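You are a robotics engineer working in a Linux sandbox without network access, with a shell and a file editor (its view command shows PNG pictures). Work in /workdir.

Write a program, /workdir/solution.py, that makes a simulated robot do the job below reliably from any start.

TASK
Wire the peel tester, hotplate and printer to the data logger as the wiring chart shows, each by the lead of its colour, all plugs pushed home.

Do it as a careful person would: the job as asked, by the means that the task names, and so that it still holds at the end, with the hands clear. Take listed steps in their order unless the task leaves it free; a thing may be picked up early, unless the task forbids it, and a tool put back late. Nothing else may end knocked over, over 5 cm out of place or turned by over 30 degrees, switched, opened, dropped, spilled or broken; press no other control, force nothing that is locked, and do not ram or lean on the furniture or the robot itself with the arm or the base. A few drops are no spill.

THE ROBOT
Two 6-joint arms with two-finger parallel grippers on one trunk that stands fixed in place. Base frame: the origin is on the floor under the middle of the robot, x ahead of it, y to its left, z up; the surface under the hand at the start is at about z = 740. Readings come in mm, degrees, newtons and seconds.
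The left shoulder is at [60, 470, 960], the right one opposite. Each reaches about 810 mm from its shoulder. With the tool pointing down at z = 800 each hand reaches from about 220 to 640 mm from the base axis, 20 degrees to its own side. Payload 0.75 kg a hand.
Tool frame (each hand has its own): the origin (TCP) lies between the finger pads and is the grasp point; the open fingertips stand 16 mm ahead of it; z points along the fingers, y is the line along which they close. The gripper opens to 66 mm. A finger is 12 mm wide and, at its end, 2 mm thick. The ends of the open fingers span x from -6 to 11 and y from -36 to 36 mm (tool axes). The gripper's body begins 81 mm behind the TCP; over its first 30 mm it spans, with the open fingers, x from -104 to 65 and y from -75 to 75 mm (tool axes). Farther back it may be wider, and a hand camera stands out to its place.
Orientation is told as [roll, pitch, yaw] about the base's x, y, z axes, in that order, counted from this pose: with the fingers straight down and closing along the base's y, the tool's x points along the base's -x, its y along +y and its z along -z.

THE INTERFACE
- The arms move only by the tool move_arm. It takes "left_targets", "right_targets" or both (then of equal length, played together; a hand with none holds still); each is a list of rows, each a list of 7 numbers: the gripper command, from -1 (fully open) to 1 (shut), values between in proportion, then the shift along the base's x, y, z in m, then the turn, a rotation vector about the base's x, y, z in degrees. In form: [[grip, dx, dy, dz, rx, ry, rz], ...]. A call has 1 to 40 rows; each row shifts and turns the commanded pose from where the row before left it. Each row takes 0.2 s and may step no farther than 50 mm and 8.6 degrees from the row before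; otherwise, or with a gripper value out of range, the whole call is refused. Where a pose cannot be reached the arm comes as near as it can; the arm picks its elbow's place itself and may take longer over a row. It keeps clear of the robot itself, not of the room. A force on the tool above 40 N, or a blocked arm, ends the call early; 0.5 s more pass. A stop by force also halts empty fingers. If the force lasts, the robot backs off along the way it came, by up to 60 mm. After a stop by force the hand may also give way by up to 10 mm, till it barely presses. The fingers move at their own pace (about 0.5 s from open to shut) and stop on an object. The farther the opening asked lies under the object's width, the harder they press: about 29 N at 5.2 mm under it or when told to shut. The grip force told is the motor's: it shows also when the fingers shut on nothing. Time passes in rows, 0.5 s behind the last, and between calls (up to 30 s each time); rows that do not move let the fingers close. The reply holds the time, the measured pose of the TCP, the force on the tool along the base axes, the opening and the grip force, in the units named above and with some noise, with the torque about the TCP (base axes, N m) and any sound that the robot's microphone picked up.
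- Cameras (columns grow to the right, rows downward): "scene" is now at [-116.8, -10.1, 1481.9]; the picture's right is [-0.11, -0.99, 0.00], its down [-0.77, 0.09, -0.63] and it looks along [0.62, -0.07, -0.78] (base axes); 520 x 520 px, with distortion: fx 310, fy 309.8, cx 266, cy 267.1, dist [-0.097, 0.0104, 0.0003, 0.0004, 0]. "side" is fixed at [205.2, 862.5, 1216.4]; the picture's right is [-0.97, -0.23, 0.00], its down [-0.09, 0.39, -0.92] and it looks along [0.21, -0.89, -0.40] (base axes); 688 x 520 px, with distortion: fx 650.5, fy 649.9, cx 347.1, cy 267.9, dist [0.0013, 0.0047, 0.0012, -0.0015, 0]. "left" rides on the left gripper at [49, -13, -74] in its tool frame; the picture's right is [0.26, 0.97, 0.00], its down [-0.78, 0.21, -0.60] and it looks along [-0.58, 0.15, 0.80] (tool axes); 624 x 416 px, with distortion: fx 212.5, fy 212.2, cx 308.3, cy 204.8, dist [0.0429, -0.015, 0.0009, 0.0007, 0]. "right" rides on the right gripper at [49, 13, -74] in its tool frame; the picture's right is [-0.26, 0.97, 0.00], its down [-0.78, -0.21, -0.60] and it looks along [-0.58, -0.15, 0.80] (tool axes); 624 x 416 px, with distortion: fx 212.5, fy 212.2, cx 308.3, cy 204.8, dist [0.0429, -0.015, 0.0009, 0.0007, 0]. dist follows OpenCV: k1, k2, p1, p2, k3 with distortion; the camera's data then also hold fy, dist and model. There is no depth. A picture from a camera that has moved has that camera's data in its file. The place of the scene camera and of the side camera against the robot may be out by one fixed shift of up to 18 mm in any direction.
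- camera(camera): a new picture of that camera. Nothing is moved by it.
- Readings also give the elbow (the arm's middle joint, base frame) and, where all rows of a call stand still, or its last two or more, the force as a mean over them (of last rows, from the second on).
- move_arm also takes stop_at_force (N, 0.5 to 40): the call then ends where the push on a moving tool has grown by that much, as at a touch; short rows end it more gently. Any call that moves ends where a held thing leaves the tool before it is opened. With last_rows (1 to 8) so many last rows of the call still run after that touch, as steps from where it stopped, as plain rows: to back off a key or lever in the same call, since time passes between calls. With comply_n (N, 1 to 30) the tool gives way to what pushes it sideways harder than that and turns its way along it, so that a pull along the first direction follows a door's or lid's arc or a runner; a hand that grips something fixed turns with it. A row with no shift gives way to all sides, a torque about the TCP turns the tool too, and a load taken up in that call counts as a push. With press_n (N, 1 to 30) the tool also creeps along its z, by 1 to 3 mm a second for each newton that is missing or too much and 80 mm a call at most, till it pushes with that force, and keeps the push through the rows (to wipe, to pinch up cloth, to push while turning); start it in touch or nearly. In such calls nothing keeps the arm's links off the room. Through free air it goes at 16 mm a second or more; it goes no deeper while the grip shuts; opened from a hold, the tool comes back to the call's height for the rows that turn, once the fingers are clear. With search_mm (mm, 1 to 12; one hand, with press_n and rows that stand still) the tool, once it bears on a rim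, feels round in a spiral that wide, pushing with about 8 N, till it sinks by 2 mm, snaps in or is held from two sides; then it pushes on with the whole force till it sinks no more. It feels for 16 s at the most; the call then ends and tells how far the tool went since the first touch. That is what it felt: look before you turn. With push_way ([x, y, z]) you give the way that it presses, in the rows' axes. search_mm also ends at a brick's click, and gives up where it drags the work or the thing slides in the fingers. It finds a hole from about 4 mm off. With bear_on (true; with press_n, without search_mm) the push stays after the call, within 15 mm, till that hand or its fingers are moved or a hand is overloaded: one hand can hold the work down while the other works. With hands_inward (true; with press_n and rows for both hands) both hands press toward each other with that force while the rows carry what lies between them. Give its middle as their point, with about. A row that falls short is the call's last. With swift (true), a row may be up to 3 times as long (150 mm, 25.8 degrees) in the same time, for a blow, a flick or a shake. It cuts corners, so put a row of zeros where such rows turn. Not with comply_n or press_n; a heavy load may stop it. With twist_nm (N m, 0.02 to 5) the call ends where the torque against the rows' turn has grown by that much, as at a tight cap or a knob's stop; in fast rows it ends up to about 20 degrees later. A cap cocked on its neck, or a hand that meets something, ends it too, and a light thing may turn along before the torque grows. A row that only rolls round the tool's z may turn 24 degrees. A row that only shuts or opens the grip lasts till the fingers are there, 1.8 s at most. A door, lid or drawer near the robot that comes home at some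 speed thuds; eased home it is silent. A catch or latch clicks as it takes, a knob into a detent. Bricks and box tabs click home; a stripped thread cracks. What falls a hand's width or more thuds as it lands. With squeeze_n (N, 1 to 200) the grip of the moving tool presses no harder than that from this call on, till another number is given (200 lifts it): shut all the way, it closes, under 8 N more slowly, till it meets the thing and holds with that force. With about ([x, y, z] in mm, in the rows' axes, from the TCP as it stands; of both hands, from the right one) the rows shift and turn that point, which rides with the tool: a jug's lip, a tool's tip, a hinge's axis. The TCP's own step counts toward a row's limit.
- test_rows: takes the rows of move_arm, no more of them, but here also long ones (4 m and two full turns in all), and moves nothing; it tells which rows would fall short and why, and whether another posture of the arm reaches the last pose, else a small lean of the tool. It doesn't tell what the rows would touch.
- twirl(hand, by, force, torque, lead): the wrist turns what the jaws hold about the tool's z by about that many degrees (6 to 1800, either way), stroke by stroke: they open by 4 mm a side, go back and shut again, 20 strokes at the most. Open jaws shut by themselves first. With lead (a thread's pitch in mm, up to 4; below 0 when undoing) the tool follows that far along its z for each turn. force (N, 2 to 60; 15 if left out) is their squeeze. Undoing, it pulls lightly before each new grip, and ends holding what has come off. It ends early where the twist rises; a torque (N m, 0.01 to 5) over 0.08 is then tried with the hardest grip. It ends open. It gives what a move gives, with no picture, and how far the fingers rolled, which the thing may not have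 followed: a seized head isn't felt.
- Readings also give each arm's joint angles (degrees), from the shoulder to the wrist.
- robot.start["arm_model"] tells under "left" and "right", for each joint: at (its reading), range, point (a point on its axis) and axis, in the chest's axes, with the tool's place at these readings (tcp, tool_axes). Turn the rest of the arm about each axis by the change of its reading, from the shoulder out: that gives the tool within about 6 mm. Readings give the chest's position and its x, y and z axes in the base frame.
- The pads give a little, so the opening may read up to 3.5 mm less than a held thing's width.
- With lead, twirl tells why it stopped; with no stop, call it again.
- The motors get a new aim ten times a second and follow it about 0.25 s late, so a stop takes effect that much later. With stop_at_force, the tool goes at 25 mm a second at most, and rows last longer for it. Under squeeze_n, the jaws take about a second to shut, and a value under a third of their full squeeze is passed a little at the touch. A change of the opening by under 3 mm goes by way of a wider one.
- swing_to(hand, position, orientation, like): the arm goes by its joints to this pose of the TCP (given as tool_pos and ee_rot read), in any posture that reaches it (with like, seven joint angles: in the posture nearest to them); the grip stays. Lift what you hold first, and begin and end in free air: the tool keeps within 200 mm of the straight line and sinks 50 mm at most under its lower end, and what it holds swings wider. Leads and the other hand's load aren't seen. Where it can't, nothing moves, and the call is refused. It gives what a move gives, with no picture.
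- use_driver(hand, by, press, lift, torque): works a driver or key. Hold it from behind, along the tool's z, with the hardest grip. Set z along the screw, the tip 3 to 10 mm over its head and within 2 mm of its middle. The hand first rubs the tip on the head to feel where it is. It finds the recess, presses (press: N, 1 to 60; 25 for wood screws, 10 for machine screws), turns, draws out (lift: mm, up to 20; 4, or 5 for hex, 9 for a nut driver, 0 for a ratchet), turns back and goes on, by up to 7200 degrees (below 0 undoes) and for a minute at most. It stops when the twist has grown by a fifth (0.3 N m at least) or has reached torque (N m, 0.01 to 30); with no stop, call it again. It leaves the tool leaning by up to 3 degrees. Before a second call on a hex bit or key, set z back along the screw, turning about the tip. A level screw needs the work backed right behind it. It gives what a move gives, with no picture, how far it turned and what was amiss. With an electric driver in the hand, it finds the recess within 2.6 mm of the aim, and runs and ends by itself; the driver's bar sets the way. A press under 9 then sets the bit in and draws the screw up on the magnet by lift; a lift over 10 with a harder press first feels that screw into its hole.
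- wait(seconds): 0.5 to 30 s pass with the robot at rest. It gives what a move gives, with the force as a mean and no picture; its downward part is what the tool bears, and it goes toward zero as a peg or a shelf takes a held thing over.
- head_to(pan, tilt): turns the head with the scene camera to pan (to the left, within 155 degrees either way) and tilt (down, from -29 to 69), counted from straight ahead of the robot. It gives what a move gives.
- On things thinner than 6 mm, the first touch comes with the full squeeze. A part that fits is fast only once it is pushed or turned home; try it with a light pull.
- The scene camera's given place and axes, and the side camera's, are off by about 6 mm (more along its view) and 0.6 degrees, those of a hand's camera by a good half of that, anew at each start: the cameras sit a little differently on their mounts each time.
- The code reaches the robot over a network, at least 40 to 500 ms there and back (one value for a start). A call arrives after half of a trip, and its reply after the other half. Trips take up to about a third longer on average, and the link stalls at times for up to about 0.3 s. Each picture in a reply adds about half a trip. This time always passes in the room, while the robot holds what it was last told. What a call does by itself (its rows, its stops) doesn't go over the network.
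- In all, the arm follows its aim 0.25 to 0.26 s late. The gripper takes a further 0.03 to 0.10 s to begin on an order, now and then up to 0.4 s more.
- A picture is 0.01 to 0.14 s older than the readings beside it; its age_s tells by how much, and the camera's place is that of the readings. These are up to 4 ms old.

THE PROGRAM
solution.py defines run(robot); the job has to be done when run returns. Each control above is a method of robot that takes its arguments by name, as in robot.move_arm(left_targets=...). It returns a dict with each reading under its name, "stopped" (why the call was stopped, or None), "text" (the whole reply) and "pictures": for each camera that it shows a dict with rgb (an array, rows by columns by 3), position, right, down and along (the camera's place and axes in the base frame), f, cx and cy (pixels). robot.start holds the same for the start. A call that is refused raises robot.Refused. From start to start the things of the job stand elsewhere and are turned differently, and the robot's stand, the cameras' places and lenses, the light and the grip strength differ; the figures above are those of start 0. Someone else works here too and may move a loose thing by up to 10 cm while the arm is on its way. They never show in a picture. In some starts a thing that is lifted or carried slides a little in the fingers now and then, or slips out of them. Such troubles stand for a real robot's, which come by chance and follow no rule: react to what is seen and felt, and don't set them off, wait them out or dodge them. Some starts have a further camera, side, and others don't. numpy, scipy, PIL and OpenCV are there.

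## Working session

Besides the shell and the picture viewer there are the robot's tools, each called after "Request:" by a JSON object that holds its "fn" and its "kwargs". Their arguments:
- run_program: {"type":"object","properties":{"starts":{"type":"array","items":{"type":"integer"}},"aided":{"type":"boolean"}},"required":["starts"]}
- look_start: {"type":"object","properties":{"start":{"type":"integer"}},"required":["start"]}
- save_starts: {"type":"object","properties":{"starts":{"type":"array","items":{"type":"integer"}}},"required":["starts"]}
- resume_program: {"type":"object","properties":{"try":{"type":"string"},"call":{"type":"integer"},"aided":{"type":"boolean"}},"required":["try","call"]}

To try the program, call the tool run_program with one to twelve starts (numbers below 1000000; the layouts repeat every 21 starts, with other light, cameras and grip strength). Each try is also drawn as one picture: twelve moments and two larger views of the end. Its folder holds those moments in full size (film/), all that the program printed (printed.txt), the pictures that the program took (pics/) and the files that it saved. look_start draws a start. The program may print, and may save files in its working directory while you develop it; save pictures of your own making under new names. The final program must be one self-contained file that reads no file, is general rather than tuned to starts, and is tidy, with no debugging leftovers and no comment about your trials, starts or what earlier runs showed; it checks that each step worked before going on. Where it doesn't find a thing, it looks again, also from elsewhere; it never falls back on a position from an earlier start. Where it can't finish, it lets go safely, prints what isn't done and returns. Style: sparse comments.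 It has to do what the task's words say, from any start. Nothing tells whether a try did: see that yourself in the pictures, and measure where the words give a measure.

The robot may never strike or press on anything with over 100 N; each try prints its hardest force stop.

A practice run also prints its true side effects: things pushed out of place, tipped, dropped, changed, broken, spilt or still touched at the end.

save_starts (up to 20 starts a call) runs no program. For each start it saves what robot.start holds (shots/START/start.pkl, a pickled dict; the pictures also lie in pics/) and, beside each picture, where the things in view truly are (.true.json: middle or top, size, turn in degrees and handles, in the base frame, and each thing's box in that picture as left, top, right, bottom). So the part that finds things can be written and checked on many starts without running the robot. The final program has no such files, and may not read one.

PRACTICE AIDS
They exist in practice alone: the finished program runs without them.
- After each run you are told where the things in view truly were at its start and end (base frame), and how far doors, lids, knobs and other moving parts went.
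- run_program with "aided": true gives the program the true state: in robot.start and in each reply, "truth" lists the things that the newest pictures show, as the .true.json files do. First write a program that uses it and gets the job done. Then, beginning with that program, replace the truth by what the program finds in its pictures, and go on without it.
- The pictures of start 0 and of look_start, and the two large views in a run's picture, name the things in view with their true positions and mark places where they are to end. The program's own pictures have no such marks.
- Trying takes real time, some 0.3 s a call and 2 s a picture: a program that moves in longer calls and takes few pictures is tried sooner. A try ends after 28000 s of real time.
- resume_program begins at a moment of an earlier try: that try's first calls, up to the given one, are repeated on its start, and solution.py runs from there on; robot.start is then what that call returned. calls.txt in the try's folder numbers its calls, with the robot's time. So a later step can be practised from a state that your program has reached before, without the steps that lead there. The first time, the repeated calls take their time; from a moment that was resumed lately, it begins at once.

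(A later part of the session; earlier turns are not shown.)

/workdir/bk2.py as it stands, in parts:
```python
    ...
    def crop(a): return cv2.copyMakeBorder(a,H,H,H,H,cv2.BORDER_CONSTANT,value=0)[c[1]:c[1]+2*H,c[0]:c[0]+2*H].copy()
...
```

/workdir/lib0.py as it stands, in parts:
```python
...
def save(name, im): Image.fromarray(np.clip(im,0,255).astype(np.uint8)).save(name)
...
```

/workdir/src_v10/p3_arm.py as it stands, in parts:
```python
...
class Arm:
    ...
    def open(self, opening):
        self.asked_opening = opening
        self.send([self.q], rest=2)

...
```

```bash
cd /workdir && cat src/p6_job.py | sed -n 1,380p
```

```text
# ---------------------------------------------------------------- wiring

TILT = 15.
TILTS = (TILT, 22, 29, 36, 43)
# Places, outward and up from a socket's middle, where a plug's tip is set down in turn to sweep inward for the hole.
PECKS = ((0.9, 0.4), (1.2, 1.6), (1.2, -0.8), (2.8, 0.7), (1.5, 2.8), (-1.3, 0.6), (1.5, -2), (3.5, 2), (3.5, -1))
# How far a plug may seem to stand out at each round of checking, and what is assumed where that cannot be seen.
GAPS = (1.2, 1.8, 2.2, 2.2)
UNSEEN_GAP = 1.5
CARRY_HEIGHT = 75.
FINGERTIP = np.array([3.5, 0, 15.5])

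# How to take a plug: by which arm, with which pose of the tool in the plug's frame, and to which socket if any.
Way = collections.namedtuple('Way', 'cost arm tool label')


def grasp(tilt=TILT, lean=0., back=False):
    """The tool's pose in the frame of the plug that it is to grasp."""
    turned = Pose(UP * 0.16 * abs(lean), turn([-lean, 0, 0]) @ turn([0, 0, 180 * back]))
    return turned @ tool_pose([-3.4, 0, 4.5 * np.sin(np.radians(tilt)) - 5.4], 0, tilt) @ Pose(-FINGERTIP)


def seat(socket, kind, gap=0., roll=0.):
    """A plug's frame on the socket's axis, that far from home."""
    return socket @ Pose([-SHAPES[kind][0][0] - gap, 0, 0], turn([roll, 0, 0]))


def width(kind):
    return 2 * SHAPES[kind][0][1] * (1.35 if kind in EDGED.values() else 1)


def above_table(pose, opening, gap):
    """The pose, raised if need be to keep the hand that far over the table."""
    return pose.shifted(UP * max(0, TABLE + gap - (pose @ hand_points(round(opening)))[:, 2].min()))


class Lead:
    def __init__(self, colour, logger_socket, device_socket):
        self.colour, self.labels = colour, [logger_socket, device_socket]
        self.kind = SOCKETS[logger_socket][2]
        self.mishaps, self.laid, self.seen = [], [], []
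        self.hauls = self.topples = 0

    def failures(self, frame):
        """How often a grasp has failed at this place."""
        return sum(norm(frame.p - p) < 12 for p in self.mishaps)

    def laid_near(self, frame):
        return any(norm(frame.p - spot.p) < 35 for spot in self.laid)


class Job(Rig):
    def __init__(self, robot):
        super().__init__(robot)
        self.plugged, self.doubtful, self.fittings = set(), [], {}

    def empty(self, lead):
        return [label for label in lead.labels if label not in self.plugged]

    def mark(self, label, plugged):
        self.fittings.clear()
        self.plugged.discard(label)
        self.obstacles.pop(label, None)
        if plugged:
            self.plugged.add(label)
            self.obstacles[label] = (self.socket(label), [(-40, 0, -8, 8, -8, 8)])

    def nearer(self, point):
        return sorted(self.arms.values(), key=lambda arm: norm(arm.chain.points[0] - point))

    # ---- looking

    def coloured(self, view, colour, but=None):
        """A copy of the view with this colour's signal, and with the plugs in the sockets left out."""
        view = copy.copy(view)
        rgb = balanced(view, self.row)
        view.signal, view.linear = tint(rgb, colour)
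        view.shine = rgb.min(2) if colour == 'black' else np.ones_like(view.signal)
        view.doubt = 1.33 if colour == 'black' else 1.  # shadows blur a black outline
        view.free = view.free.copy()
        for label in self.plugged - {but}:
            kind = SOCKETS[label][2]
            view.hide(seat(self.socket(label), kind) @ np.concatenate(plug_parts(kind)), 1)
        return view

    def lead_signals(self, view):
        """For each colour, how surely each pixel shows it."""
        rgb = balanced(view, self.row)
        return np.dstack([np.clip(3 * tint(rgb, c)[0] - (2 if c == 'black' else 0.9), 0, 1) for c in COLOURS])

    def hints(self, lead, count):
        return spot_plugs(self.coloured(self.scene, lead.colour), self.row, count)

    def places(self, lead):
        """Places all over the table, first those where the head sees most of the lead."""
        view, grid = self.coloured(self.scene, lead.colour), table_grid(self.row, 2, 6)
        thin = cv2.morphologyEx(view.at(view.project(grid), view.signal), cv2.MORPH_TOPHAT, np.ones((11, 11), np.uint8))
        thin[-20:] = 0
        amount = cv2.GaussianBlur(thin * (thin > 0.3), (0, 0), 20)
        cells = sorted(itertools.product((30, 80, 130), range(65, 556, 70)), key=lambda cell: -amount[cell])
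        return [Pose(grid[cell], self.row.R) for cell in cells]

    def peek(self, frame, across, tilts=(32, 20, 45, 5)):
        """A near view of this place, from beside the heading across if it can be."""
        yaws = sorted(range(-150, 151, 25),
                      key=lambda yaw: abs(yaw) / 300 + (abs(yaw) > 75) + abs(np.cos(np.radians(yaw - across))))
        poses = ((arm, self.aim(arm, frame.p, distance, yaw, tilt))
                 for distance, arm, yaw, tilt in itertools.product((145, 180, 215), self.nearer(frame.p), yaws, tilts))
        for arm, pose in itertools.islice((way for way in poses if way[0].reach(way[1], 66, 10) is not None), 3):
            view = self.visit(arm, pose, low=65)
            if view:
                return view

    def search(self, lead, looks, sights):
        """Looks at these places, and again at what shows beside them, until a plug of the lead shows well.
        Adds the views and plugs to sights, and tells whether one is fair."""
        best, done = 0, []
        while looks and len(done) < 32 and best < (0.8 if len(done) < 3 else 0.66):
            (frame, across), *looks = looks
            done.append(frame.p)
            view = self.peek(frame, across)
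            plugs = loose_plugs(self.coloured(view, lead.colour), self.row, lead.kind) if view else []
            note('plugs', frame.p.round(), [(p.frame.p.round(1), turn_of(p.frame.R).round(), round(p.share, 2)) for p in plugs])  #dbg
            for plug in plugs:
                plug.share -= 0.12 * lead.failures(plug.frame) * (plug.share < 0.85)
                sights.append((view, plug))
                best = max(best, plug.share)
            if plugs and plugs[0].share > 0.25 and all(norm(plugs[0].frame.p - p) > 25 for p in done):
                looks.insert(0, (plugs[0].frame, heading(plugs[0].frame.R[:, 0])))
        return best > 0.6

    def find_plugs(self, lead):
        """A view with the lead's loose plugs. Looks where the head sees some, over the table's edge, then all over."""
        self.overview()
        hints = sorted((frame for _, frame in self.hints(lead, 8)), key=lead.laid_near, reverse=True)
        hints[1:1] = lead.laid + lead.seen
        hints = [hint for i, hint in enumerate(hints) if all(norm(hint.p - other.p) > 35 for other in hints[:i])][:4]
        looks, sights = [(hint, heading(hint.R[:, 0]) + angle) for angle in (0, 65) for hint in hints], []
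        if not self.search(lead, looks, sights):
            if self.haul(lead):
                return self.find_plugs(lead)
            self.search(lead, [(place, 90) for place in self.places(lead)], sights)
        if not sights:
            return None, []

        def merit(sight):
            again = sum(norm(plug.frame.p - sight[1].frame.p) < 8 for _, plug in sights if plug.share > 0.15)
            return sight[1].share + 0.05 * min(again, 4)

        view, top = max(sights, key=merit)
        return view, [plug for seen, plug in sights if seen is view and plug.share > min(0.7, top.share - 0.05)]

    # ---- choosing a grasp

    def fitting(self, arm, label, tool, spare=0.):
        """Cost and roll at which the arm, holding a plug by this grasp, best gets it into the socket."""
        kind, options = SOCKETS[label][2], []
        for roll in (0,) if kind == 'net' else range(0, -36 * arm.side, -7 * arm.side):
            home = seat(self.socket(label), kind, -1, roll)
            # The wrist gives under the push, which brings the hand nearer to the instrument.
            bent = home @ Pose(R=turn([0, 6, 0])) @ tool
            q = arm.reach(home @ tool, 24, 1 + spare)
            if q is not None and q[2] > 45 + spare and clearance(bent @ hand_points(14), self.obstacles) > 1 + spare:
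                options.append((abs(roll) / 15 + max(0, 72 - q[2]) / 4, roll))
        return min(options, default=(np.inf, None))

    def usual_fitting(self, arm, label, tilt):
        if (arm.hand, label, tilt) not in self.fittings:
            cost, roll = self.fitting(arm, label, grasp(tilt), 3)
            self.fittings[arm.hand, label, tilt] = (cost + abs(tilt - TILT) / 7, roll)
        return self.fittings[arm.hand, label, tilt]

    @staticmethod
    def can_grasp(arm, pose, margin=2.5):
        return all(arm.reach(*way) is not None for way in (
            (above_table(pose, 16, 0), 16, min(margin, 1.5)), (above_table(pose, 26, 1), 26, margin),
            (pose.shifted(35 * UP), 30, margin + 1.5)))

    def direct_way(self, frame, labels, leans=(0, 6, 12, 18, 24)):
        """The cheapest way by which a plug lying there goes straight into one of the sockets."""
        ways = [(self.usual_fitting(arm, label, tilt)[0] + lean / 6 + 6 * rank, arm, tilt, sign * lean, label)
                for arm in self.arms.values() for rank, label in enumerate(labels) for tilt in TILTS
                for lean in leans for sign in ((1, -1) if lean else (1,))]
        for cost, arm, tilt, lean, label in sorted(ways, key=lambda way: way[0]):
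            if cost < 12 and self.can_grasp(arm, frame @ grasp(tilt, lean)):
                return Way(cost, arm, grasp(tilt, lean), label)

    def any_way(self, frame, tilts=(TILT, 3, 27)):
        for lean, back, tilt in itertools.product((0, 8, -8, 16, -16, 25, -25, 33, -33), (0, 1), tilts):
            for arm in self.nearer(frame.p):
                if self.can_grasp(arm, frame @ grasp(tilt, lean, back)):
                    return Way(12 + abs(lean) / 4, arm, grasp(tilt, lean, back), None)

    def best_way(self, plug, labels):
        frame = self.settled(plug).frame
        return self.direct_way(frame, [label for label in labels if label not in self.plugged]) or self.any_way(frame)

    def sockets_for(self, plug, plugs, lead):
        """The lead's sockets, first this plug's. Two plugs side by side keep their sides, or the lead loops."""
        for other in plugs:
            beside = plug.frame.inv() @ other.frame
            if other is not plug and beside.R[0, 0] > 0.6 and norm(beside.p) < 90:
                return sorted(lead.labels, key=lambda label: self.socket(label).p[1] * beside.p[1])
        return lead.labels

    def choose(self, view, plugs, lead):
        """The plugs, the one to go for first, each with its sockets and the way to take it if there is one."""
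        clutter, choices = self.lead_signals(view).max(2), []
        for plug in plugs:
            labels = self.sockets_for(plug, plugs, lead)
            way = self.best_way(plug, labels)
            cost = (way.cost if way else 30) + 6 * lead.failures(plug.frame) - 8 * lead.laid_near(plug.frame)
            cost += 4 * sum(self.finger_room(view, clutter, plug, side)[0] for side in (1, -1))
            # A plug next to the instruments or the table's edge is harder to get once the other end has moved.
            choices.append((cost - abs((self.row.inv() @ plug.frame.p)[0] + 190) / 8, plug, labels, way))
        return [choice[1:] for choice in sorted(choices, key=lambda choice: choice[0])[:2]]

    @staticmethod
    def settled(plug):
        """Takes the plug to lie flat on the table, as far as the views agree with that."""
        flat = lying(plug.frame, plug.kind)
        off, spread = np.abs(plug.frame.nudge_to(flat)), np.sqrt(np.diag(plug.cover))
        fits = off < np.maximum(2 * spread, [0, 0, 2, 10, 3, 0])
        return plug.drawn_to(flat, np.where(fits, [1e3, 1e3, 0.8 if fits[3:5].all() else 1e3, 1, 0.7, 1e3], 1e3))

    @staticmethod
    def finger_room(view, clutter, plug, side):
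        """How cluttered the best place for a finger on that side is, and its gap from the plug."""
        view = copy.copy(view)
        view.free = view.free.copy()
        view.hide(plug.frame @ np.concatenate(plug_parts(plug.kind)[:2]), 2)
        costs = []
        for gap in (7, 5, 3.5, 2, 0.5):
            place = lattice(range(-9, 4, 3), side * (width(plug.kind) / 2 + gap + np.array([0, 1.5, 3])), (0,))
            uv = view.project(plug.frame @ place)
            seen = view.at(uv, view.free) > 0.99
            costs.append((np.mean(np.where(seen, view.at(uv, clutter), 0.3)) + 0.015 * abs(gap - 7), gap))
        return min(costs)

    def crossing(self, views, frames, plug, colour):
        """For each frame, how much lead, in cubic mm, may run through the air where the fingers would come down."""
        column = lattice(range(-12, 5, 2), range(-14, 15, 2), range(8, 40, 2))
        points = np.array([lying(frame, 'jack') @ column for frame in frames])
        shown = np.ones(points.shape[:2] + (len(COLOURS),))
        for view in views:
            own = copy.copy(view)
            own.free = np.ones_like(view.free)
            for part in plug_parts(plug.kind):
                own.hide(plug.frame @ part, 3)
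            for frame in frames[1:]:
                own.hide(frame @ lattice((-12, 8), (-4, 4), (-6, 0)), 3)
            signals, uv = self.lead_signals(view) * view.free[..., None], view.project(points)
            signals[..., list(COLOURS).index(colour)] *= own.free
            shown = np.minimum(shown, np.stack([view.at(uv, signal) for signal in cv2.split(signals)], -1))
        return 8 * np.sum(shown.max(2) > 0.5, 1)

    # ---- handling

    def hover(self, arm, pose, colour):
        """Brings the half open hand over pose and looks."""
        self.take(arm)
        arm.asked_opening = 30.
        self.travel(arm, pose.shifted(35 * UP), low=CARRY_HEIGHT, rest=2)
        return self.coloured(arm.look(), colour)

    def come_down(self, arm, goal, narrow):
        """Lowers the fingers around what lies at goal. They narrow before the last millimetres if they lean."""
        clear = above_table(goal, arm.asked_opening, 0.5)
        arm.go(clear.shifted(11 * UP), step=12)
        for enough in (2, 3.5, 6):
            miss = arm.line_up(clear, -UP, 11)
            if norm(miss) < enough or arm.blocked:
                break
        note('down', miss, arm.asked_opening, (clear.p - goal.p)[2], arm.force)  #dbg
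        if norm(miss) > 6:
            raise Trouble('something is in the way of the fingers')
        if norm(clear.p - goal.p) > 0.7:
            arm.open(narrow)
            arm.go(above_table(goal, narrow, 0.), margin=-5)

    def pick(self, plug, way, lead, first_view):
        """Grasps the plug after a look from above. Gives the way used, or None if the fingers cannot get at it."""
        for _ in range(2):
            view = self.hover(way.arm, self.settled(plug).frame @ way.tool, lead.colour)
            start = match_plug(view, [plug.frame], plug.kind, 12)
            seen = plug.loosened([1, 1, 1, 0.3, 0.3, 0.3]).fitted(view, start=start)
            note('above', seen.frame.p, turn_of(lying(seen.frame, seen.kind).R.T @ seen.frame.R), seen.share, filling(view, plug))  #dbg
            if seen.share > 0.6:
                plug = seen
            elif filling(view, plug) < (0.6 if lead.colour == 'black' else 0.25):
                raise Trouble('no %s plug lies there now' % lead.colour)
            elif plug.share < 0.7:
                return None
            if self.can_grasp(way.arm, self.settled(plug).frame @ way.tool, 0.8):
                break
            way = self.best_way(plug, lead.labels)
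            if way is None:
                return None
        else:
            self.hover(way.arm, self.settled(plug).frame @ way.tool, lead.colour)
        plug = self.settled(plug)
        crossing = self.crossing([first_view, view], [plug.frame], plug, lead.colour)[0]
        clutter = self.lead_signals(view).max(2)
        costs, (left, right) = zip(*(self.finger_room(view, clutter, plug, side) for side in (1, -1)))
        note('  room', crossing, np.array(costs), left, right)  #dbg
        if (crossing > 120 or max(costs) > 0.52) and lead.failures(plug.frame) < 2:
            return None
        way.arm.asked_opening = width(plug.kind) + left + right
        self.come_down(way.arm, plug.frame @ Pose([0, (left - right) / 2, 0]) @ way.tool,
                       width(plug.kind) + 3 + abs(left - right))
        self.close(way.arm, plug, lead.colour, max(costs) < 0.2)
        return way

    def close(self, arm, plug, colour, alone):
        """Shuts the fingers on the plug, which they centre and square, and measures how it sits between them."""
        arm.open(0)
        kind, edged = plug.kind, alone and plug.kind in EDGED and arm.opening > width(plug.kind) + 1.5
        if edged:
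            kind = EDGED[kind]
            plug = plug.drawn_to(lying(plug.frame, kind).shifted(2.5 * UP), [1e3, 1e3, 0.7, 1e3, 1e3, 1e3])
            note('  edged', arm.opening)  #dbg
        elif arm.opening > width(kind) + 1.5:
            note('  wide', arm.opening)  #dbg
            # A lead that lies beside the plug is caught too, unless the fingertips pass over it.
            arm.open(arm.opening + 5)
            arm.line_up(arm.pose.shifted(2.5 * UP), UP, 2.5)
            arm.open(0)
        held = plug.seen_from(arm.pose)
        ahead = held.frame.R[:, 0] * [1, 0, 1] / norm(held.frame.R[::2, 0])
        across = np.array([0, np.sign(held.frame.R[1, 1]), 0])
        centred = Pose(held.frame.p * [1, 0, 1], np.array([ahead, across, np.cross(ahead, across)]).T)
        cover = held.cover * np.outer(*[[1, 0, 1, 0, 1, 0]] * 2)
        spread = [0.5, 1, 1.5, 10, 2, 0.7] if edged else [0.3, 1, 0.3, 1.5, 0.7, 0.7]
        arm.held = Plug(kind, centred, cover).loosened(spread)
        self.check_hold(arm)
        view = self.in_hand(arm, arm.look(), colour)
        seen = arm.held.fitted(view, (4, 2, 2))
        note('hold', arm.opening, seen.frame.p, arm.held.frame.nudge_to(seen.frame), seen.share, filling(view, seen))  #dbg
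        if seen.share > 0.37:
            arm.held = seen
        elif filling(view, arm.held) < 0.3:
            arm.held = None
            raise Trouble('the fingers have no %s plug' % colour)

    @staticmethod
    def check_hold(arm):
        if not 8.5 < arm.opening < width(arm.held.kind) + 2.5:
            arm.held = None
            raise Trouble('the fingers are %.1f mm apart, not on a plug' % arm.opening)
        for kind, edged in EDGED.items():
            if arm.held.kind == edged and arm.opening < width(kind) + 0.5:
                arm.held.kind = kind

    def in_hand(self, arm, view, colour):
        """The view in the tool's axes, for a plug of that colour between the fingers."""
        view = self.coloured(view, colour)
        if colour != 'black':
            view.free[:] = 1
        view.pose = arm.mount
        return view

    def release(self, arm):
        arm.held = None
        arm.open(arm.opening + 11)
        back = arm.pose.shifted(-25 * arm.pose.R[:, 2])
        arm.go(back, back.shifted(25 * UP), step=13, margin=-20, rest=0)

    def clear_spots(self, arm, frame, lead, curl):
        """Places for the held plug with the tool's poses there: clear, near its socket and with the lead trailing."""
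        plug, label = arm.pose @ frame, self.empty(lead)[0]
        wanted = plug.p if any(self.usual_fitting(arm, label, tilt)[0] < 7 for tilt in TILTS) else self.socket(label).p
        tied = [self.socket(label) @ [-60, 0, 0] for label in lead.labels if label in self.plugged]
        shaped = curl is not None
        length, weight = (280 if curl else 400, 6) if shaped else (200, 1)
        root = tied[0] if tied and shaped else plug @ [-length, 0, 0]
        grid = table_grid(self.row, 2, 5)
        crowd = cv2.GaussianBlur(strands(self.scene, self.row, grid), (0, 0), 7)
        spots = []
        for point, crowded in zip(grid[38:112:10, 60:-60:10].reshape(-1, 3), crowd[38:112:10, 60:-60:10].ravel()):
```

```bash
cd /workdir && cat src/p6_job.py | sed -n 380,730p
```

```text
        for point, crowded in zip(grid[38:112:10, 60:-60:10].reshape(-1, 3), crowd[38:112:10, 60:-60:10].ravel()):
            in_reach = norm((point - arm.chain.points[0])[:2]) < 680 and point[0] > FRONT + 65
            if (in_reach and all(norm(point - p) < max(length + 20, 350) for p in tied)
                    and all(norm(point - p) > 30 for p in lead.mishaps)):
                cost = 12 * crowded + abs(point[1] - wanted[1]) / 120 + abs((self.row.inv() @ point)[0] + 180) / 250
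                for yaw in range(-135, 136, 45):
                    bend = max(0, length - norm(point - root)) + abs(wrap(yaw - heading(point - root) - (curl or 0)))
                    swing = abs(yaw) + abs(yaw - heading(plug.R[:, 0]))
                    spots.append((cost + swing / 150 + weight * bend / 120, point, yaw))
        for _, point, yaw in sorted(spots, key=lambda spot: spot[0]):
            spot = lying(level(point, yaw), lead.kind)
            goal = above_table(spot @ frame.inv(), arm.opening + 11, 1.5).shifted((8 if shaped else 1) * UP)
            if self.can_grasp(arm, goal) and abs(arm.reach(goal, 16, 1.5)[5] - arm.q[5]) < 200:
                yield spot, goal

    def put_down(self, arm, frame, lead, curl=None):
        """Lays the plug, which has that frame in the tool's axes, where it can best be taken to its socket from.
        With curl, the lead is laid out and its end bent by that angle."""
        chosen = None
        for spot, goal in itertools.islice(self.clear_spots(arm, frame, lead, curl), 150):
            chosen = chosen or (spot, goal)
            if self.direct_way(spot, self.empty(lead)[:1], (0,)):
                chosen = spot, goal
                break
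        if chosen is None:
            raise Trouble('there is no room to put the plug down')
        spot, goal = chosen
        note('put down', spot.p, heading(spot.R[:, 0]), curl)  #dbg
        self.travel(arm, goal.shifted(50 * UP), step=25, low=CARRY_HEIGHT)
        arm.go(goal, step=10, margin=-5)
        self.release(arm)
        lead.laid = [spot]

    def pinch(self, plug, lead, view):
        """Grips the lead at a clear place behind the plug. Gives the arm, that place's frame and its distance."""
        frames = trace_lead(self.coloured(view, lead.colour), plug.frame @ Pose([-20, 0, 0]))
        second = self.peek(frames[:5][-1], heading(view.pose.R[:, 2]), (5, 20))
        costs = self.crossing([view, second] if second else [view], frames, plug, lead.colour) / 50
        if second:
            # Where the lead arches, the second view shows none at the place on the table.
            second, strip = self.coloured(second, lead.colour), lattice(range(-8, 1, 2), range(-3, 4, 2), (-3,))
            costs += [15 * (second.at(second.project(frame @ strip), second.signal).mean() < 0.2) for frame in frames]
        clutter, beside = self.lead_signals(view).max(2), lattice(range(-9, 4, 3), (-12, -9, -6, 6, 9, 12), (-3,))
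        costs += [k + 30 * view.at(view.project(frame @ beside), clutter).mean() + 6 * lead.failures(frame)
                  for k, frame in enumerate(frames)]
        note('drag', np.round(costs))  #dbg
        for k in np.argsort(costs):
            frame, way = frames[k], self.any_way(frames[k], (3, TILT))
            if way:
                break
        else:
            raise Trouble('the %s lead is out of reach' % lead.colour)
        arm, tool, wary = way.arm, way.tool, sum(map(lead.failures, frames)) < 5
        lead.mishaps.append(frame.p)
        view = self.hover(arm, frame @ tool, lead.colour)
        sides = np.arange(-14, 15.)
        signal = view.at(view.project(frame @ lattice(range(-8, 1, 2), sides, (-2,))), view.signal)
        ridge = np.convolve(signal.reshape(-1, len(sides)).mean(0), np.ones(5) / 5, 'same') - np.abs(sides) / 50
        arm.asked_opening = 20.
        self.come_down(arm, frame @ Pose([0, sides[ridge.argmax()], 0]) @ tool, 10)
        arm.open(0)
        note('  pinch', k, sides[ridge.argmax()], arm.opening)  #dbg
        if arm.opening < 1.5 or (wary and arm.opening > (4.2 if k else 7)):
            raise Trouble('the fingers did not get the %s lead alone' % lead.colour)
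        return arm, frame, 20 + 8 * k

    def drag(self, plug, lead, view):
        """Draws out by its lead a plug that cannot be grasped where it lies, and lays it on a clear spot."""
        arm, frame, length = self.pinch(plug, lead, view)
        pose = arm.pose
        inward = -np.sign((self.row.inv() @ pose.p)[0] + 170) * self.row.R[:, 0]
        for shift in (-40 * frame.R[:, 0], 30 * inward, 0):
            out = [pose.shifted(shift + height * UP) for height in (5, 45)]
            if arm.plan(out, 10, 2):
                break
        arm.go(*out, step=10, margin=-5, rest=0)
        self.put_down(arm, pose.inv() @ frame @ Pose([min(length, 45), 0, 0]), lead)

    def overhang(self, lead):
        """Where the head sees the lead run over the table's front edge, if it does."""
        view, front = self.coloured(self.scene, lead.colour), max(-305, FRONT + 6 - self.row.p[0])
        band = self.row @ lattice(front + np.arange(0, 21, 4), range(-560, 561, 2), (TABLE + 2 - self.row.p[2],))
        signal = view.at(view.project(band), view.signal).reshape(6, -1)
        ridge = cv2.morphologyEx(signal, cv2.MORPH_TOPHAT, np.ones((1, 25), np.uint8))
        score = cv2.dilate(ridge, np.ones((1, 15), np.uint8)).min(0) + ridge[3] / 10
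        note('  overhang', score.max(), band.reshape(6, -1, 3)[3, score.argmax()])  #dbg
        if score.max() > 0.25:
            return lying(Pose(band.reshape(6, -1, 3)[3, score.argmax()], self.row.R), lead.kind)

    def haul(self, lead):
        """Draws the lead back where it runs over the table's edge. Tells whether it did."""
        place = lead.hauls < 5 and self.overhang(lead)
        view = place and self.peek(place, 0)
        start = view and best_strand(self.coloured(view, lead.colour), [
            place.nudged([0, y, 0, 0, 0, yaw]) for y in range(-20, 21, 2) for yaw in range(110, 251, 10)])
        if not start:
            return False
        lead.hauls += 1
        arm, frame, _ = self.pinch(Plug(lead.kind, start @ Pose([20, 0, 0]), np.ones(6)), lead, view)
        pose = arm.pose
        for aside in np.array([170, -170, 110, -110, 0]) * arm.side:
            shift = self.row.R @ [max(40, -170 - (self.row.inv() @ frame.p)[0]), aside, 0]
            end = level(frame.p + shift, heading(-shift)) @ frame.inv() @ pose
            way = [pose.shifted(shift / 8 + 50 * UP), end.shifted(70 * UP), end.shifted(8 * UP)]
            if arm.plan(way, 15, 2):
                break
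        note('haul', frame.p, shift)  #dbg
        arm.go(*way, step=15, margin=-5)
        self.release(arm)
        return True

    # ---- plugging in

    def sight_socket(self, arm, label, colour):
        """Looks past the held plug. Notes a slip in the fingers, and gives the socket's frame as seen from here."""
        view = arm.look()
        self.check_hold(arm)
        before = arm.held
        after = before.loosened([2.5, 0.2, 2, 0.3, 3, 0.2]).fitted(self.in_hand(arm, view, colour), (14, 9, 5, 3, 2))
        ends = np.array(SHAPES[before.kind][0]) * [[1, 0, 1], [-1, 0, -1]]
        moved = np.diff([view.project(view.tool @ plug.frame @ ends)[:, 1] for plug in (before, after)], axis=0)[0]
        note('  slip?', moved, before.frame.nudge_to(after.frame)[::2], after.share)  #dbg
        if after.share > np.clip(before.share, 0.25, 0.45) and np.abs(moved).max() > 3:
            arm.held = after
        for part in plug_parts(arm.held.kind):
            view.hide(view.tool @ arm.held.frame @ part, 2)
        self.sight(view, (4, 2), (3, 3, 3, 1, 1, 1))
        name = SOCKETS[label][0]
        lever = self.frames[name].inv() @ self.socket(label)
        frame = track_panel(view, self.panels[name], self.frames[name], (4, 2), (1, 1, 1, 0.1, 0.1, 0.1))[0]
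        note('  socket', self.socket(label).nudge_to(frame @ lever)[:3])  #dbg
        return frame @ lever

    def insert(self, arm, label, lead):
        kind, length = lead.kind, 2 * SHAPES[lead.kind][1][0]
        socket, way = self.socket(label), self.socket(label).R[:, 0]
        rolls = (self.fitting(arm, label, arm.held.frame.inv(), spare)[1] for spare in (1.5, 0))
        roll = next((roll for roll in rolls if roll is not None), None)
        if roll is None:
            raise Trouble('%s is out of reach' % label)

        def before(gap, up=0.):
            return seat(socket, kind, length + gap, roll).shifted(up * UP) @ arm.held.frame.inv()

        def tip():
            return socket.inv() @ arm.pose @ arm.held.frame @ [SHAPES[kind][0][0] + length, 0, 0]

        self.travel(arm, before(22, 28), step=25, low=CARRY_HEIGHT, rest=2)
        for count, (outward, up) in enumerate(PECKS):
            if count % 3 == 0:
                if count:
                    arm.go(before(15), before(22, 28), step=12, margin=-5, rest=2)
                socket = self.sight_socket(arm, label, lead.colour)
                checkpoint(self, 'insert ' + label)  #dbg
                arm.go(before(15, 14), before(15), step=10, margin=-2)
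            arm.line_up(before(9.5), way)
            for depth in (-7, -5, -3):
                arm.creep(socket.R @ (([depth, outward * arm.side, up] - tip()) * [1, 0.8, 0.8]))
            start = tip()  #dbg
            snapped = arm.shove(way, 31, 2.6 - tip()[0], -0.6 * arm.side * socket.R[:, 1])
            if not snapped and tip()[0] > 5:
                # Once the arm has relaxed, a plug that jammed halfway is no longer pressed sideways.
                note('  again', tip())  #dbg
                arm.brace(way)
                snapped = arm.shove(way, 31)
            note('  push', arm.hand, label, count, snapped, start, tip(), roll, arm.q[2], arm.opening)  #dbg
            self.check_hold(arm)
            if snapped:
                self.mark(label, True)
                return self.release(arm)
            depth = tip()[0]
            arm.go(arm.pose.shifted(-(max(depth, 0) + 10) * way), step=6, margin=-20, rest=0)
            if depth > 5 and count > 0:
                break
        raise Trouble('the %s plug did not go into %s' % (lead.colour, label))

    def recover(self, lead):
        """Frees the hands after a step that failed."""
        for arm in self.arms.values():
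            try:
                if arm.held and self.empty(lead):
                    self.check_hold(arm)
                    arm.go(arm.pose.shifted(-15 * self.row.R[:, 0]), step=8, margin=-20, rest=0)
                    self.put_down(arm, arm.held.frame, lead)
            except Trouble:
                pass
            try:
                if arm.asked_opening < 30 or arm.stopped:
                    self.release(arm)
            except Trouble:
                pass

    def deliver(self, plug, way, lead):
        """Plugs the grasped plug in, or lays it where it can be taken better."""
        arm, opening = way.arm, way.arm.opening
        arm.go(arm.pose.shifted(40 * UP), step=15, margin=-5, rest=0)
        self.check_hold(arm)
        if lead.kind == 'net' and min(opening, arm.opening) < 13.7:
            # A twist in its lead stands a flat plug on edge; it topples when the lead lies in another curve.
            note('tip', arm.opening)  #dbg
            lead.mishaps.append(plug.frame.p)
            lead.topples += 1
            self.put_down(arm, arm.held.frame, lead, curl=(-120, 0, 120)[lead.topples % 3])
        elif way.label and (arm.held.frame.inv() @ FINGERTIP)[2] < 1.2:
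            self.insert(arm, way.label, lead)
        else:
            self.put_down(arm, arm.held.frame, lead)

    def wire(self, lead, attempts=10):
        for _ in range(attempts):
            if not self.empty(lead):
                return
            checkpoint(self, '%s %s' % (lead.colour, self.empty(lead)))  #dbg
            plug = None
            try:
                view, plugs = self.find_plugs(lead)
                if not plugs:
                    return
                choices = self.choose(view, plugs, lead)
                lead.laid, lead.seen = [], [choice[0].frame for choice in choices]
                for plug, lead.labels, way in choices:
                    note('way', way and way.arm.hand, way and way.label, plug.frame.p, way and turn_of(way.tool.R @ TOOL_DOWN).round())  #dbg
                    way = way and lead.failures(plug.frame) in (0, 1, 3, 5, 8) and self.pick(plug, way, lead, view)
                    if way:
                        lead.seen.remove(plug.frame)
                        self.deliver(plug, way, lead)
                        break
                else:
                    plug, lead.labels, _ = choices[0]
                    self.drag(plug, lead, view)
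            except Trouble:
                note('TROUBLE', str(sys.exc_info()[1])[:110])  #dbg
                if plug:
                    lead.mishaps.append(plug.frame.p)
                self.recover(lead)

    def order(self, leads):
        """The order in which wired leads least cover loose plugs, and the middle where plugs change hands."""
        self.overview()
        to_row = self.row.inv()
        plugs = {lead: [to_row @ frame.p for _, frame in self.hints(lead, 2)] for lead in leads}
        spans = {lead: sorted((to_row @ self.socket(label).p)[1] for label in lead.labels) for lead in leads}

        def hindrance(first, later):
            low, high = spans[first]
            middle = max(0, min(high, 100) - max(low, -100)) / 200
            cost = 0
            for x, y, _ in plugs[later]:
                covered = np.clip((45 - max(low - y, y - high) + min(x + 80, 0) / 4) / 30, 0, 1)
                far_sockets = sum(y * end < 0 and abs(end) > 80 for end in spans[later])
                cost += covered * np.interp(x, (-130, -60), (1, 2.5)) + middle * far_sockets / 2 + x / 2000
            return cost

        costs = {pair: hindrance(*pair) for pair in itertools.permutations(leads, 2)}
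        return min(itertools.permutations(leads),
                   key=lambda order: sum(costs[pair] for pair in itertools.combinations(order, 2)))

    # ---- checking

    def gap(self, label, colour):
        """How far from home the socket's plug shows; infinite if the socket is bare."""
        name, u, kind = SOCKETS[label]
        for across in (90, 45, 135):
            view = self.peek(seat(self.socket(label), kind), across, (15, 30))
            if view is None:
                continue
            self.sight(view, (4, 2), (3, 3, 3, 1, 1, 1))
            home, shown = seat(self.socket(label), kind), self.coloured(view, colour, label)
            plug = Plug(kind, home, [4, 0.7, 0.7, 15, 1, 1]).fitted(shown, (9, 5, 3, 2))
            bare = len(match_patches(view, self.panels[name], self.frames[name], 3, [(u, 0, 10, 10)])[0])
            note('  gap', label, bare, filling(shown, plug), plug.share, home.nudge_to(plug.frame))  #dbg
            if filling(shown, plug) > 0.6 and plug.share > 0.3:
                gap = max(-home.nudge_to(plug.frame)[0], 3 * bare)
                # A black plug's shadow hides a small gap.
                return max(gap + 1, UNSEEN_GAP) if colour == 'black' else gap
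            if filling(shown, plug) < 0.4 and bare:
                return np.inf
        return UNSEEN_GAP

    def reseat(self, label):
        """Feels for the socket's plug and presses it home."""
        socket, kind = self.socket(label), SOCKETS[label][2]
        self.mark(label, False)
        (_, roll), arm, tilt = min(((self.usual_fitting(arm, label, tilt), arm, tilt) for arm in self.arms.values()
                                    for tilt in TILTS), key=lambda way: way[0][0])
        there = True
        try:
            if roll is None:
                raise Trouble('%s is out of reach' % label)
            goal = seat(socket, kind, 2, roll) @ grasp(tilt).shifted(-UP)
            self.take(arm)
            arm.asked_opening = 24.
            self.travel(arm, goal.shifted(-40 * goal.R[:, 2]), low=CARRY_HEIGHT)
            arm.go(goal.shifted(-11 * goal.R[:, 2]), step=12, margin=-2)
            miss = arm.line_up(goal, goal.R[:, 2], 11)
            note('  reseat', label, arm.hand, tilt, roll, miss, arm.force)  #dbg
            if norm(miss) > 6:
                raise Trouble('something is in the way of the fingers')
            arm.open(0)
            there = arm.opening > width(kind) - 3.5
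            start = arm.pose.p  #dbg
            if there:
                arm.brace(socket.R[:, 0])
                arm.shove(socket.R[:, 0], 25)
            note('  reseated', arm.opening, arm.pose.p - start)  #dbg
            self.release(arm)
        finally:
            self.mark(label, there)

    def check_plugs(self, leads):
        """Looks at every socket and presses home the plugs that stand out or do not show, until none does."""
        for limit in GAPS:
            ends = {label: lead for lead in leads for label in lead.labels if label in self.plugged}
            labels = sorted(ends, key=lambda label: self.socket(label).p[1])
            gaps = {label: self.gap(label, ends[label].colour) for label in labels}
            self.doubtful = [label for label, gap in gaps.items() if gap > limit]
            if not self.doubtful:
                return
            for label in self.doubtful:
                try:
                    if gaps[label] == np.inf:
                        self.mark(label, False)
                    else:
                        self.reseat(label)
                except Trouble:
                    note('TROUBLE', label, str(sys.exc_info()[1])[:110])  #dbg
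                    self.recover(ends[label])

    def wire_all(self, leads):
        note('order', [lead.colour for lead in leads])  #dbg
        for _ in range(4):
            for lead in leads:
                self.wire(lead)
            checkpoint(self, 'check')  #dbg
            self.check_plugs(leads)
            note('missing', [label for label in SOCKETS if label not in self.plugged])  #dbg
            if not any(map(self.empty, leads)):
                break

    def withdraw(self):
        """Lets go and takes the hands clear."""
        for arm in self.arms.values():
            with contextlib.suppress(Trouble):
                if arm.held or arm.opening < 18:
                    self.release(arm)
            with contextlib.suppress(Trouble):
                self.park(arm)
```

```bash
cd /workdir && ls runs/035_start296 runs/035_start296/film; ls runs/035_start296/pics | tail -40; tail -60 runs/035_start296/calls.txt | cut -c1-160
```

```text
runs/035_start296:
calls.txt
film
film.png
pics
printed.txt
solution.py

runs/035_start296/film:
00_0s.png
01_44s.png
02_103s.png
03_158s.png
04_252s.png
05_363s.png
06_518s.png
07_631s.png
08_764s.png
09_892s.png
10_1081s.png
11_1312s.png
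639_right.json
639_right.png
641_right.json
641_right.png
643_right.json
643_right.png
646_left.json
646_left.png
648_left.json
648_left.png
650_left.json
650_left.png
652_left.json
652_left.png
654_left.json
654_left.png
691_right.json
691_right.png
694_right.json
694_right.png
696_right.json
696_right.png
698_right.json
698_right.png
700_right.json
700_right.png
702_right.json
702_right.png
704_right.json
704_right.png
707_left.json
707_left.png
709_left.json
709_left.png
711_left.json
711_left.png
713_left.json
713_left.png
715_left.json
715_left.png
607 1196.8 s move_arm
608 1200.4 s move_arm
609 1202.1 s move_arm
610 1204.3 s move_arm
611 1205.8 s move_arm
612 1207.4 s move_arm
613 1208.9 s move_arm
614 1210.4 s move_arm
615 1212.0 s move_arm
616 1213.5 s move_arm
617 1215.1 s move_arm
618 1216.7 s move_arm
619 1218.2 s move_arm
620 1219.8 s move_arm
621 1221.3 s move_arm
622 1222.9 s move_arm
623 1224.7 s move_arm
624 1228.8 s move_arm
625 1232.0 s move_arm
626 1233.6 s move_arm
627 1235.8 s move_arm
628 1237.3 s move_arm
629 1238.9 s move_arm
630 1240.4 s move_arm
631 1242.0 s move_arm
632 1243.5 s move_arm
633 1245.0 s move_arm
634 1246.6 s move_arm
635 1248.1 s move_arm
636 1249.7 s move_arm
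637 1251.5 s move_arm
638 1253.1 s move_arm
639 1254.8 s move_arm
640 1258.3 s move_arm
641 1261.1 s move_arm
642 1261.5 s camera
643 1264.3 s move_arm
644 1264.9 s camera
645 1267.5 s move_arm
646 1268.0 s camera
647 1271.5 s move_arm
648 1271.9 s camera
649 1274.9 s move_arm
650 1275.3 s camera
651 1278.5 s move_arm
652 1278.9 s camera
653 1282.3 s move_arm
654 1282.8 s camera
655 1287.4 s move_arm
656 1292.9 s move_arm
657 1293.4 s camera
658 1297.2 s move_arm
659 1297.7 s camera
660 1301.5 s move_arm
661 1302.0 s camera
662 1305.2 s move_arm
663 1305.6 s camera
664 1308.4 s move_arm
665 1308.9 s camera
666 1312.1 s move_arm
```

```bash
cd /workdir && cat > gs.py <<'E'
import sys,glob,os
from PIL import Image,ImageDraw
run=sys.argv[1]
ds=sorted(glob.glob(f'runs/{run}_start*'))
tiles=[]
for d in ds:
    ps=sorted(glob.glob(d+'/pics/*.png'),key=lambda p:int(os.path.basename(p).split('_')[0]))
    for k in (-12,-9):
        im=Image.open(ps[k]).convert('RGB').crop((232,140,392,250)).resize((320,220),Image.LANCZOS)
        ImageDraw.Draw(im).text((3,3),d.split('start')[1]+' '+os.path.basename(ps[k]),fill=(255,0,255))
        tiles.append(im)
W=6
S=Image.new('RGB',(320*W,220*((len(tiles)+W-1)//W)))
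for i,t in enumerate(tiles): S.paste(t,(320*(i%W),220*(i//W)))
S.save('/tmp/gs.png')
E
python3 gs.py 035
```

```text
(no output)
```

View /tmp/gs.png

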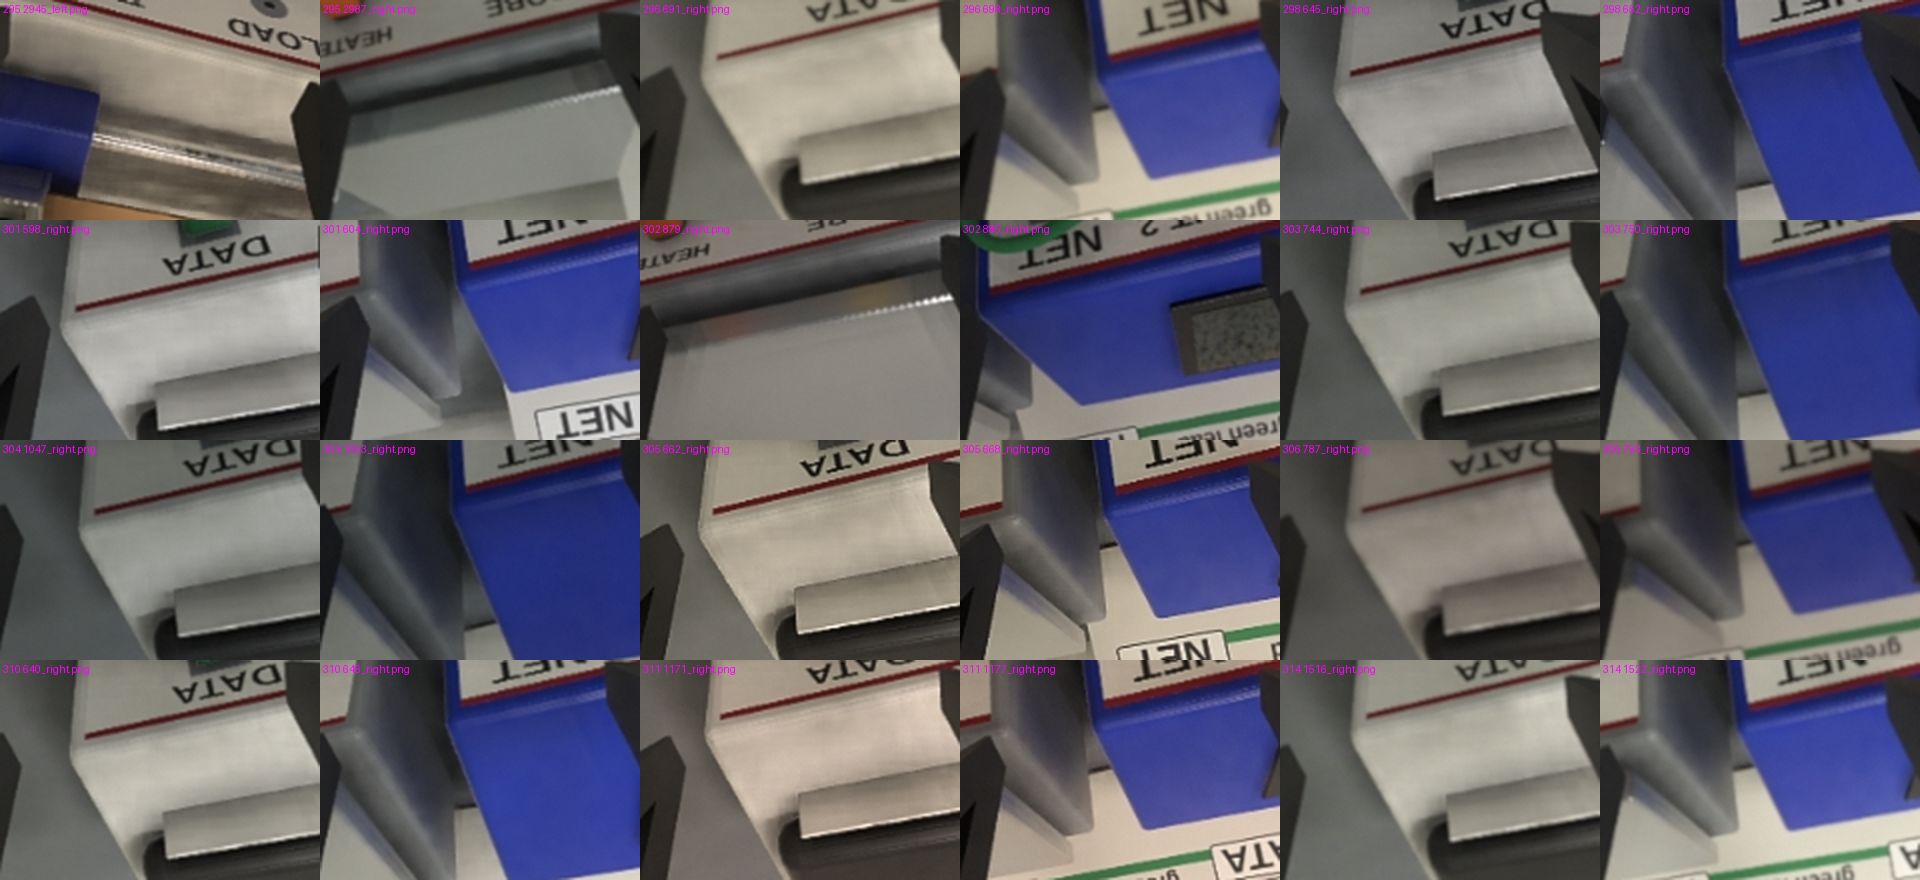

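```bash
cd /workdir && sed -i 's/crop((232,140,392,250))/crop((232,55,392,165))/; s/for k in (-12,-9):/for k in ({"295":(-11,-8),"302":(-13,-10)}.get(d[-3:],(-12,-9))):/' gs.py && python3 gs.py 035
```

```text
(no output)
```

View /tmp/gs.png

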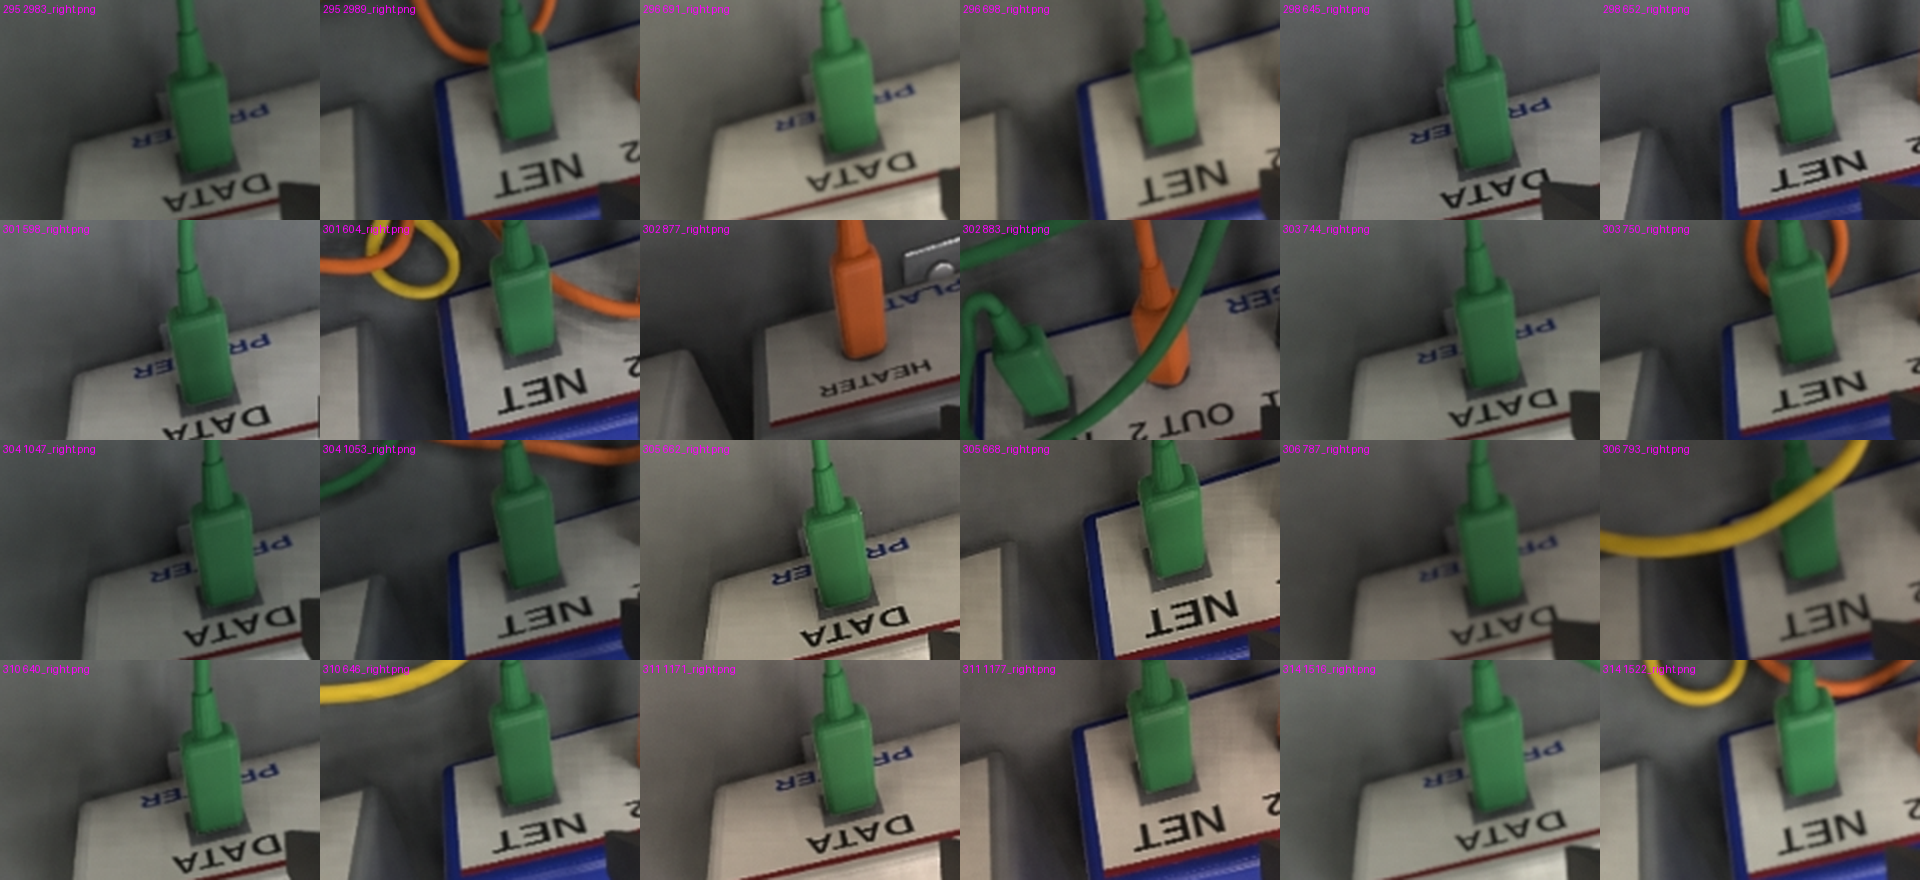

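```bash
cd /workdir && ls runs/035_start302/pics/*.png | sort -t/ -k4 -n | tail -17 | xargs -n1 basename | tr '\n' ' '; python3 - <<'E'
import glob,os
from PIL import Image,ImageDraw
ps=sorted(glob.glob('runs/035_start302/pics/*.png'),key=lambda p:int(os.path.basename(p).split('_')[0]))
S=Image.new('RGB',(1280,220))
for i,k in enumerate((-15,-14,-11,-9)):
    im=Image.open(ps[k]).convert('RGB').crop((232,55,392,165)).resize((320,220),Image.LANCZOS)
    ImageDraw.Draw(im).text((3,3),os.path.basename(ps[k]),fill=(255,0,255))
    S.paste(im,(320*i,0))
S.save('/tmp/g302.png')
E
```

```text
818_left.png 820_left.png 822_left.png 875_right.png 877_right.png 879_right.png 881_right.png 883_right.png 885_right.png 887_right.png 890_left.png 892_left.png 894_left.png 896_left.png 898_left.png 901_left.png 903_left.png 
```

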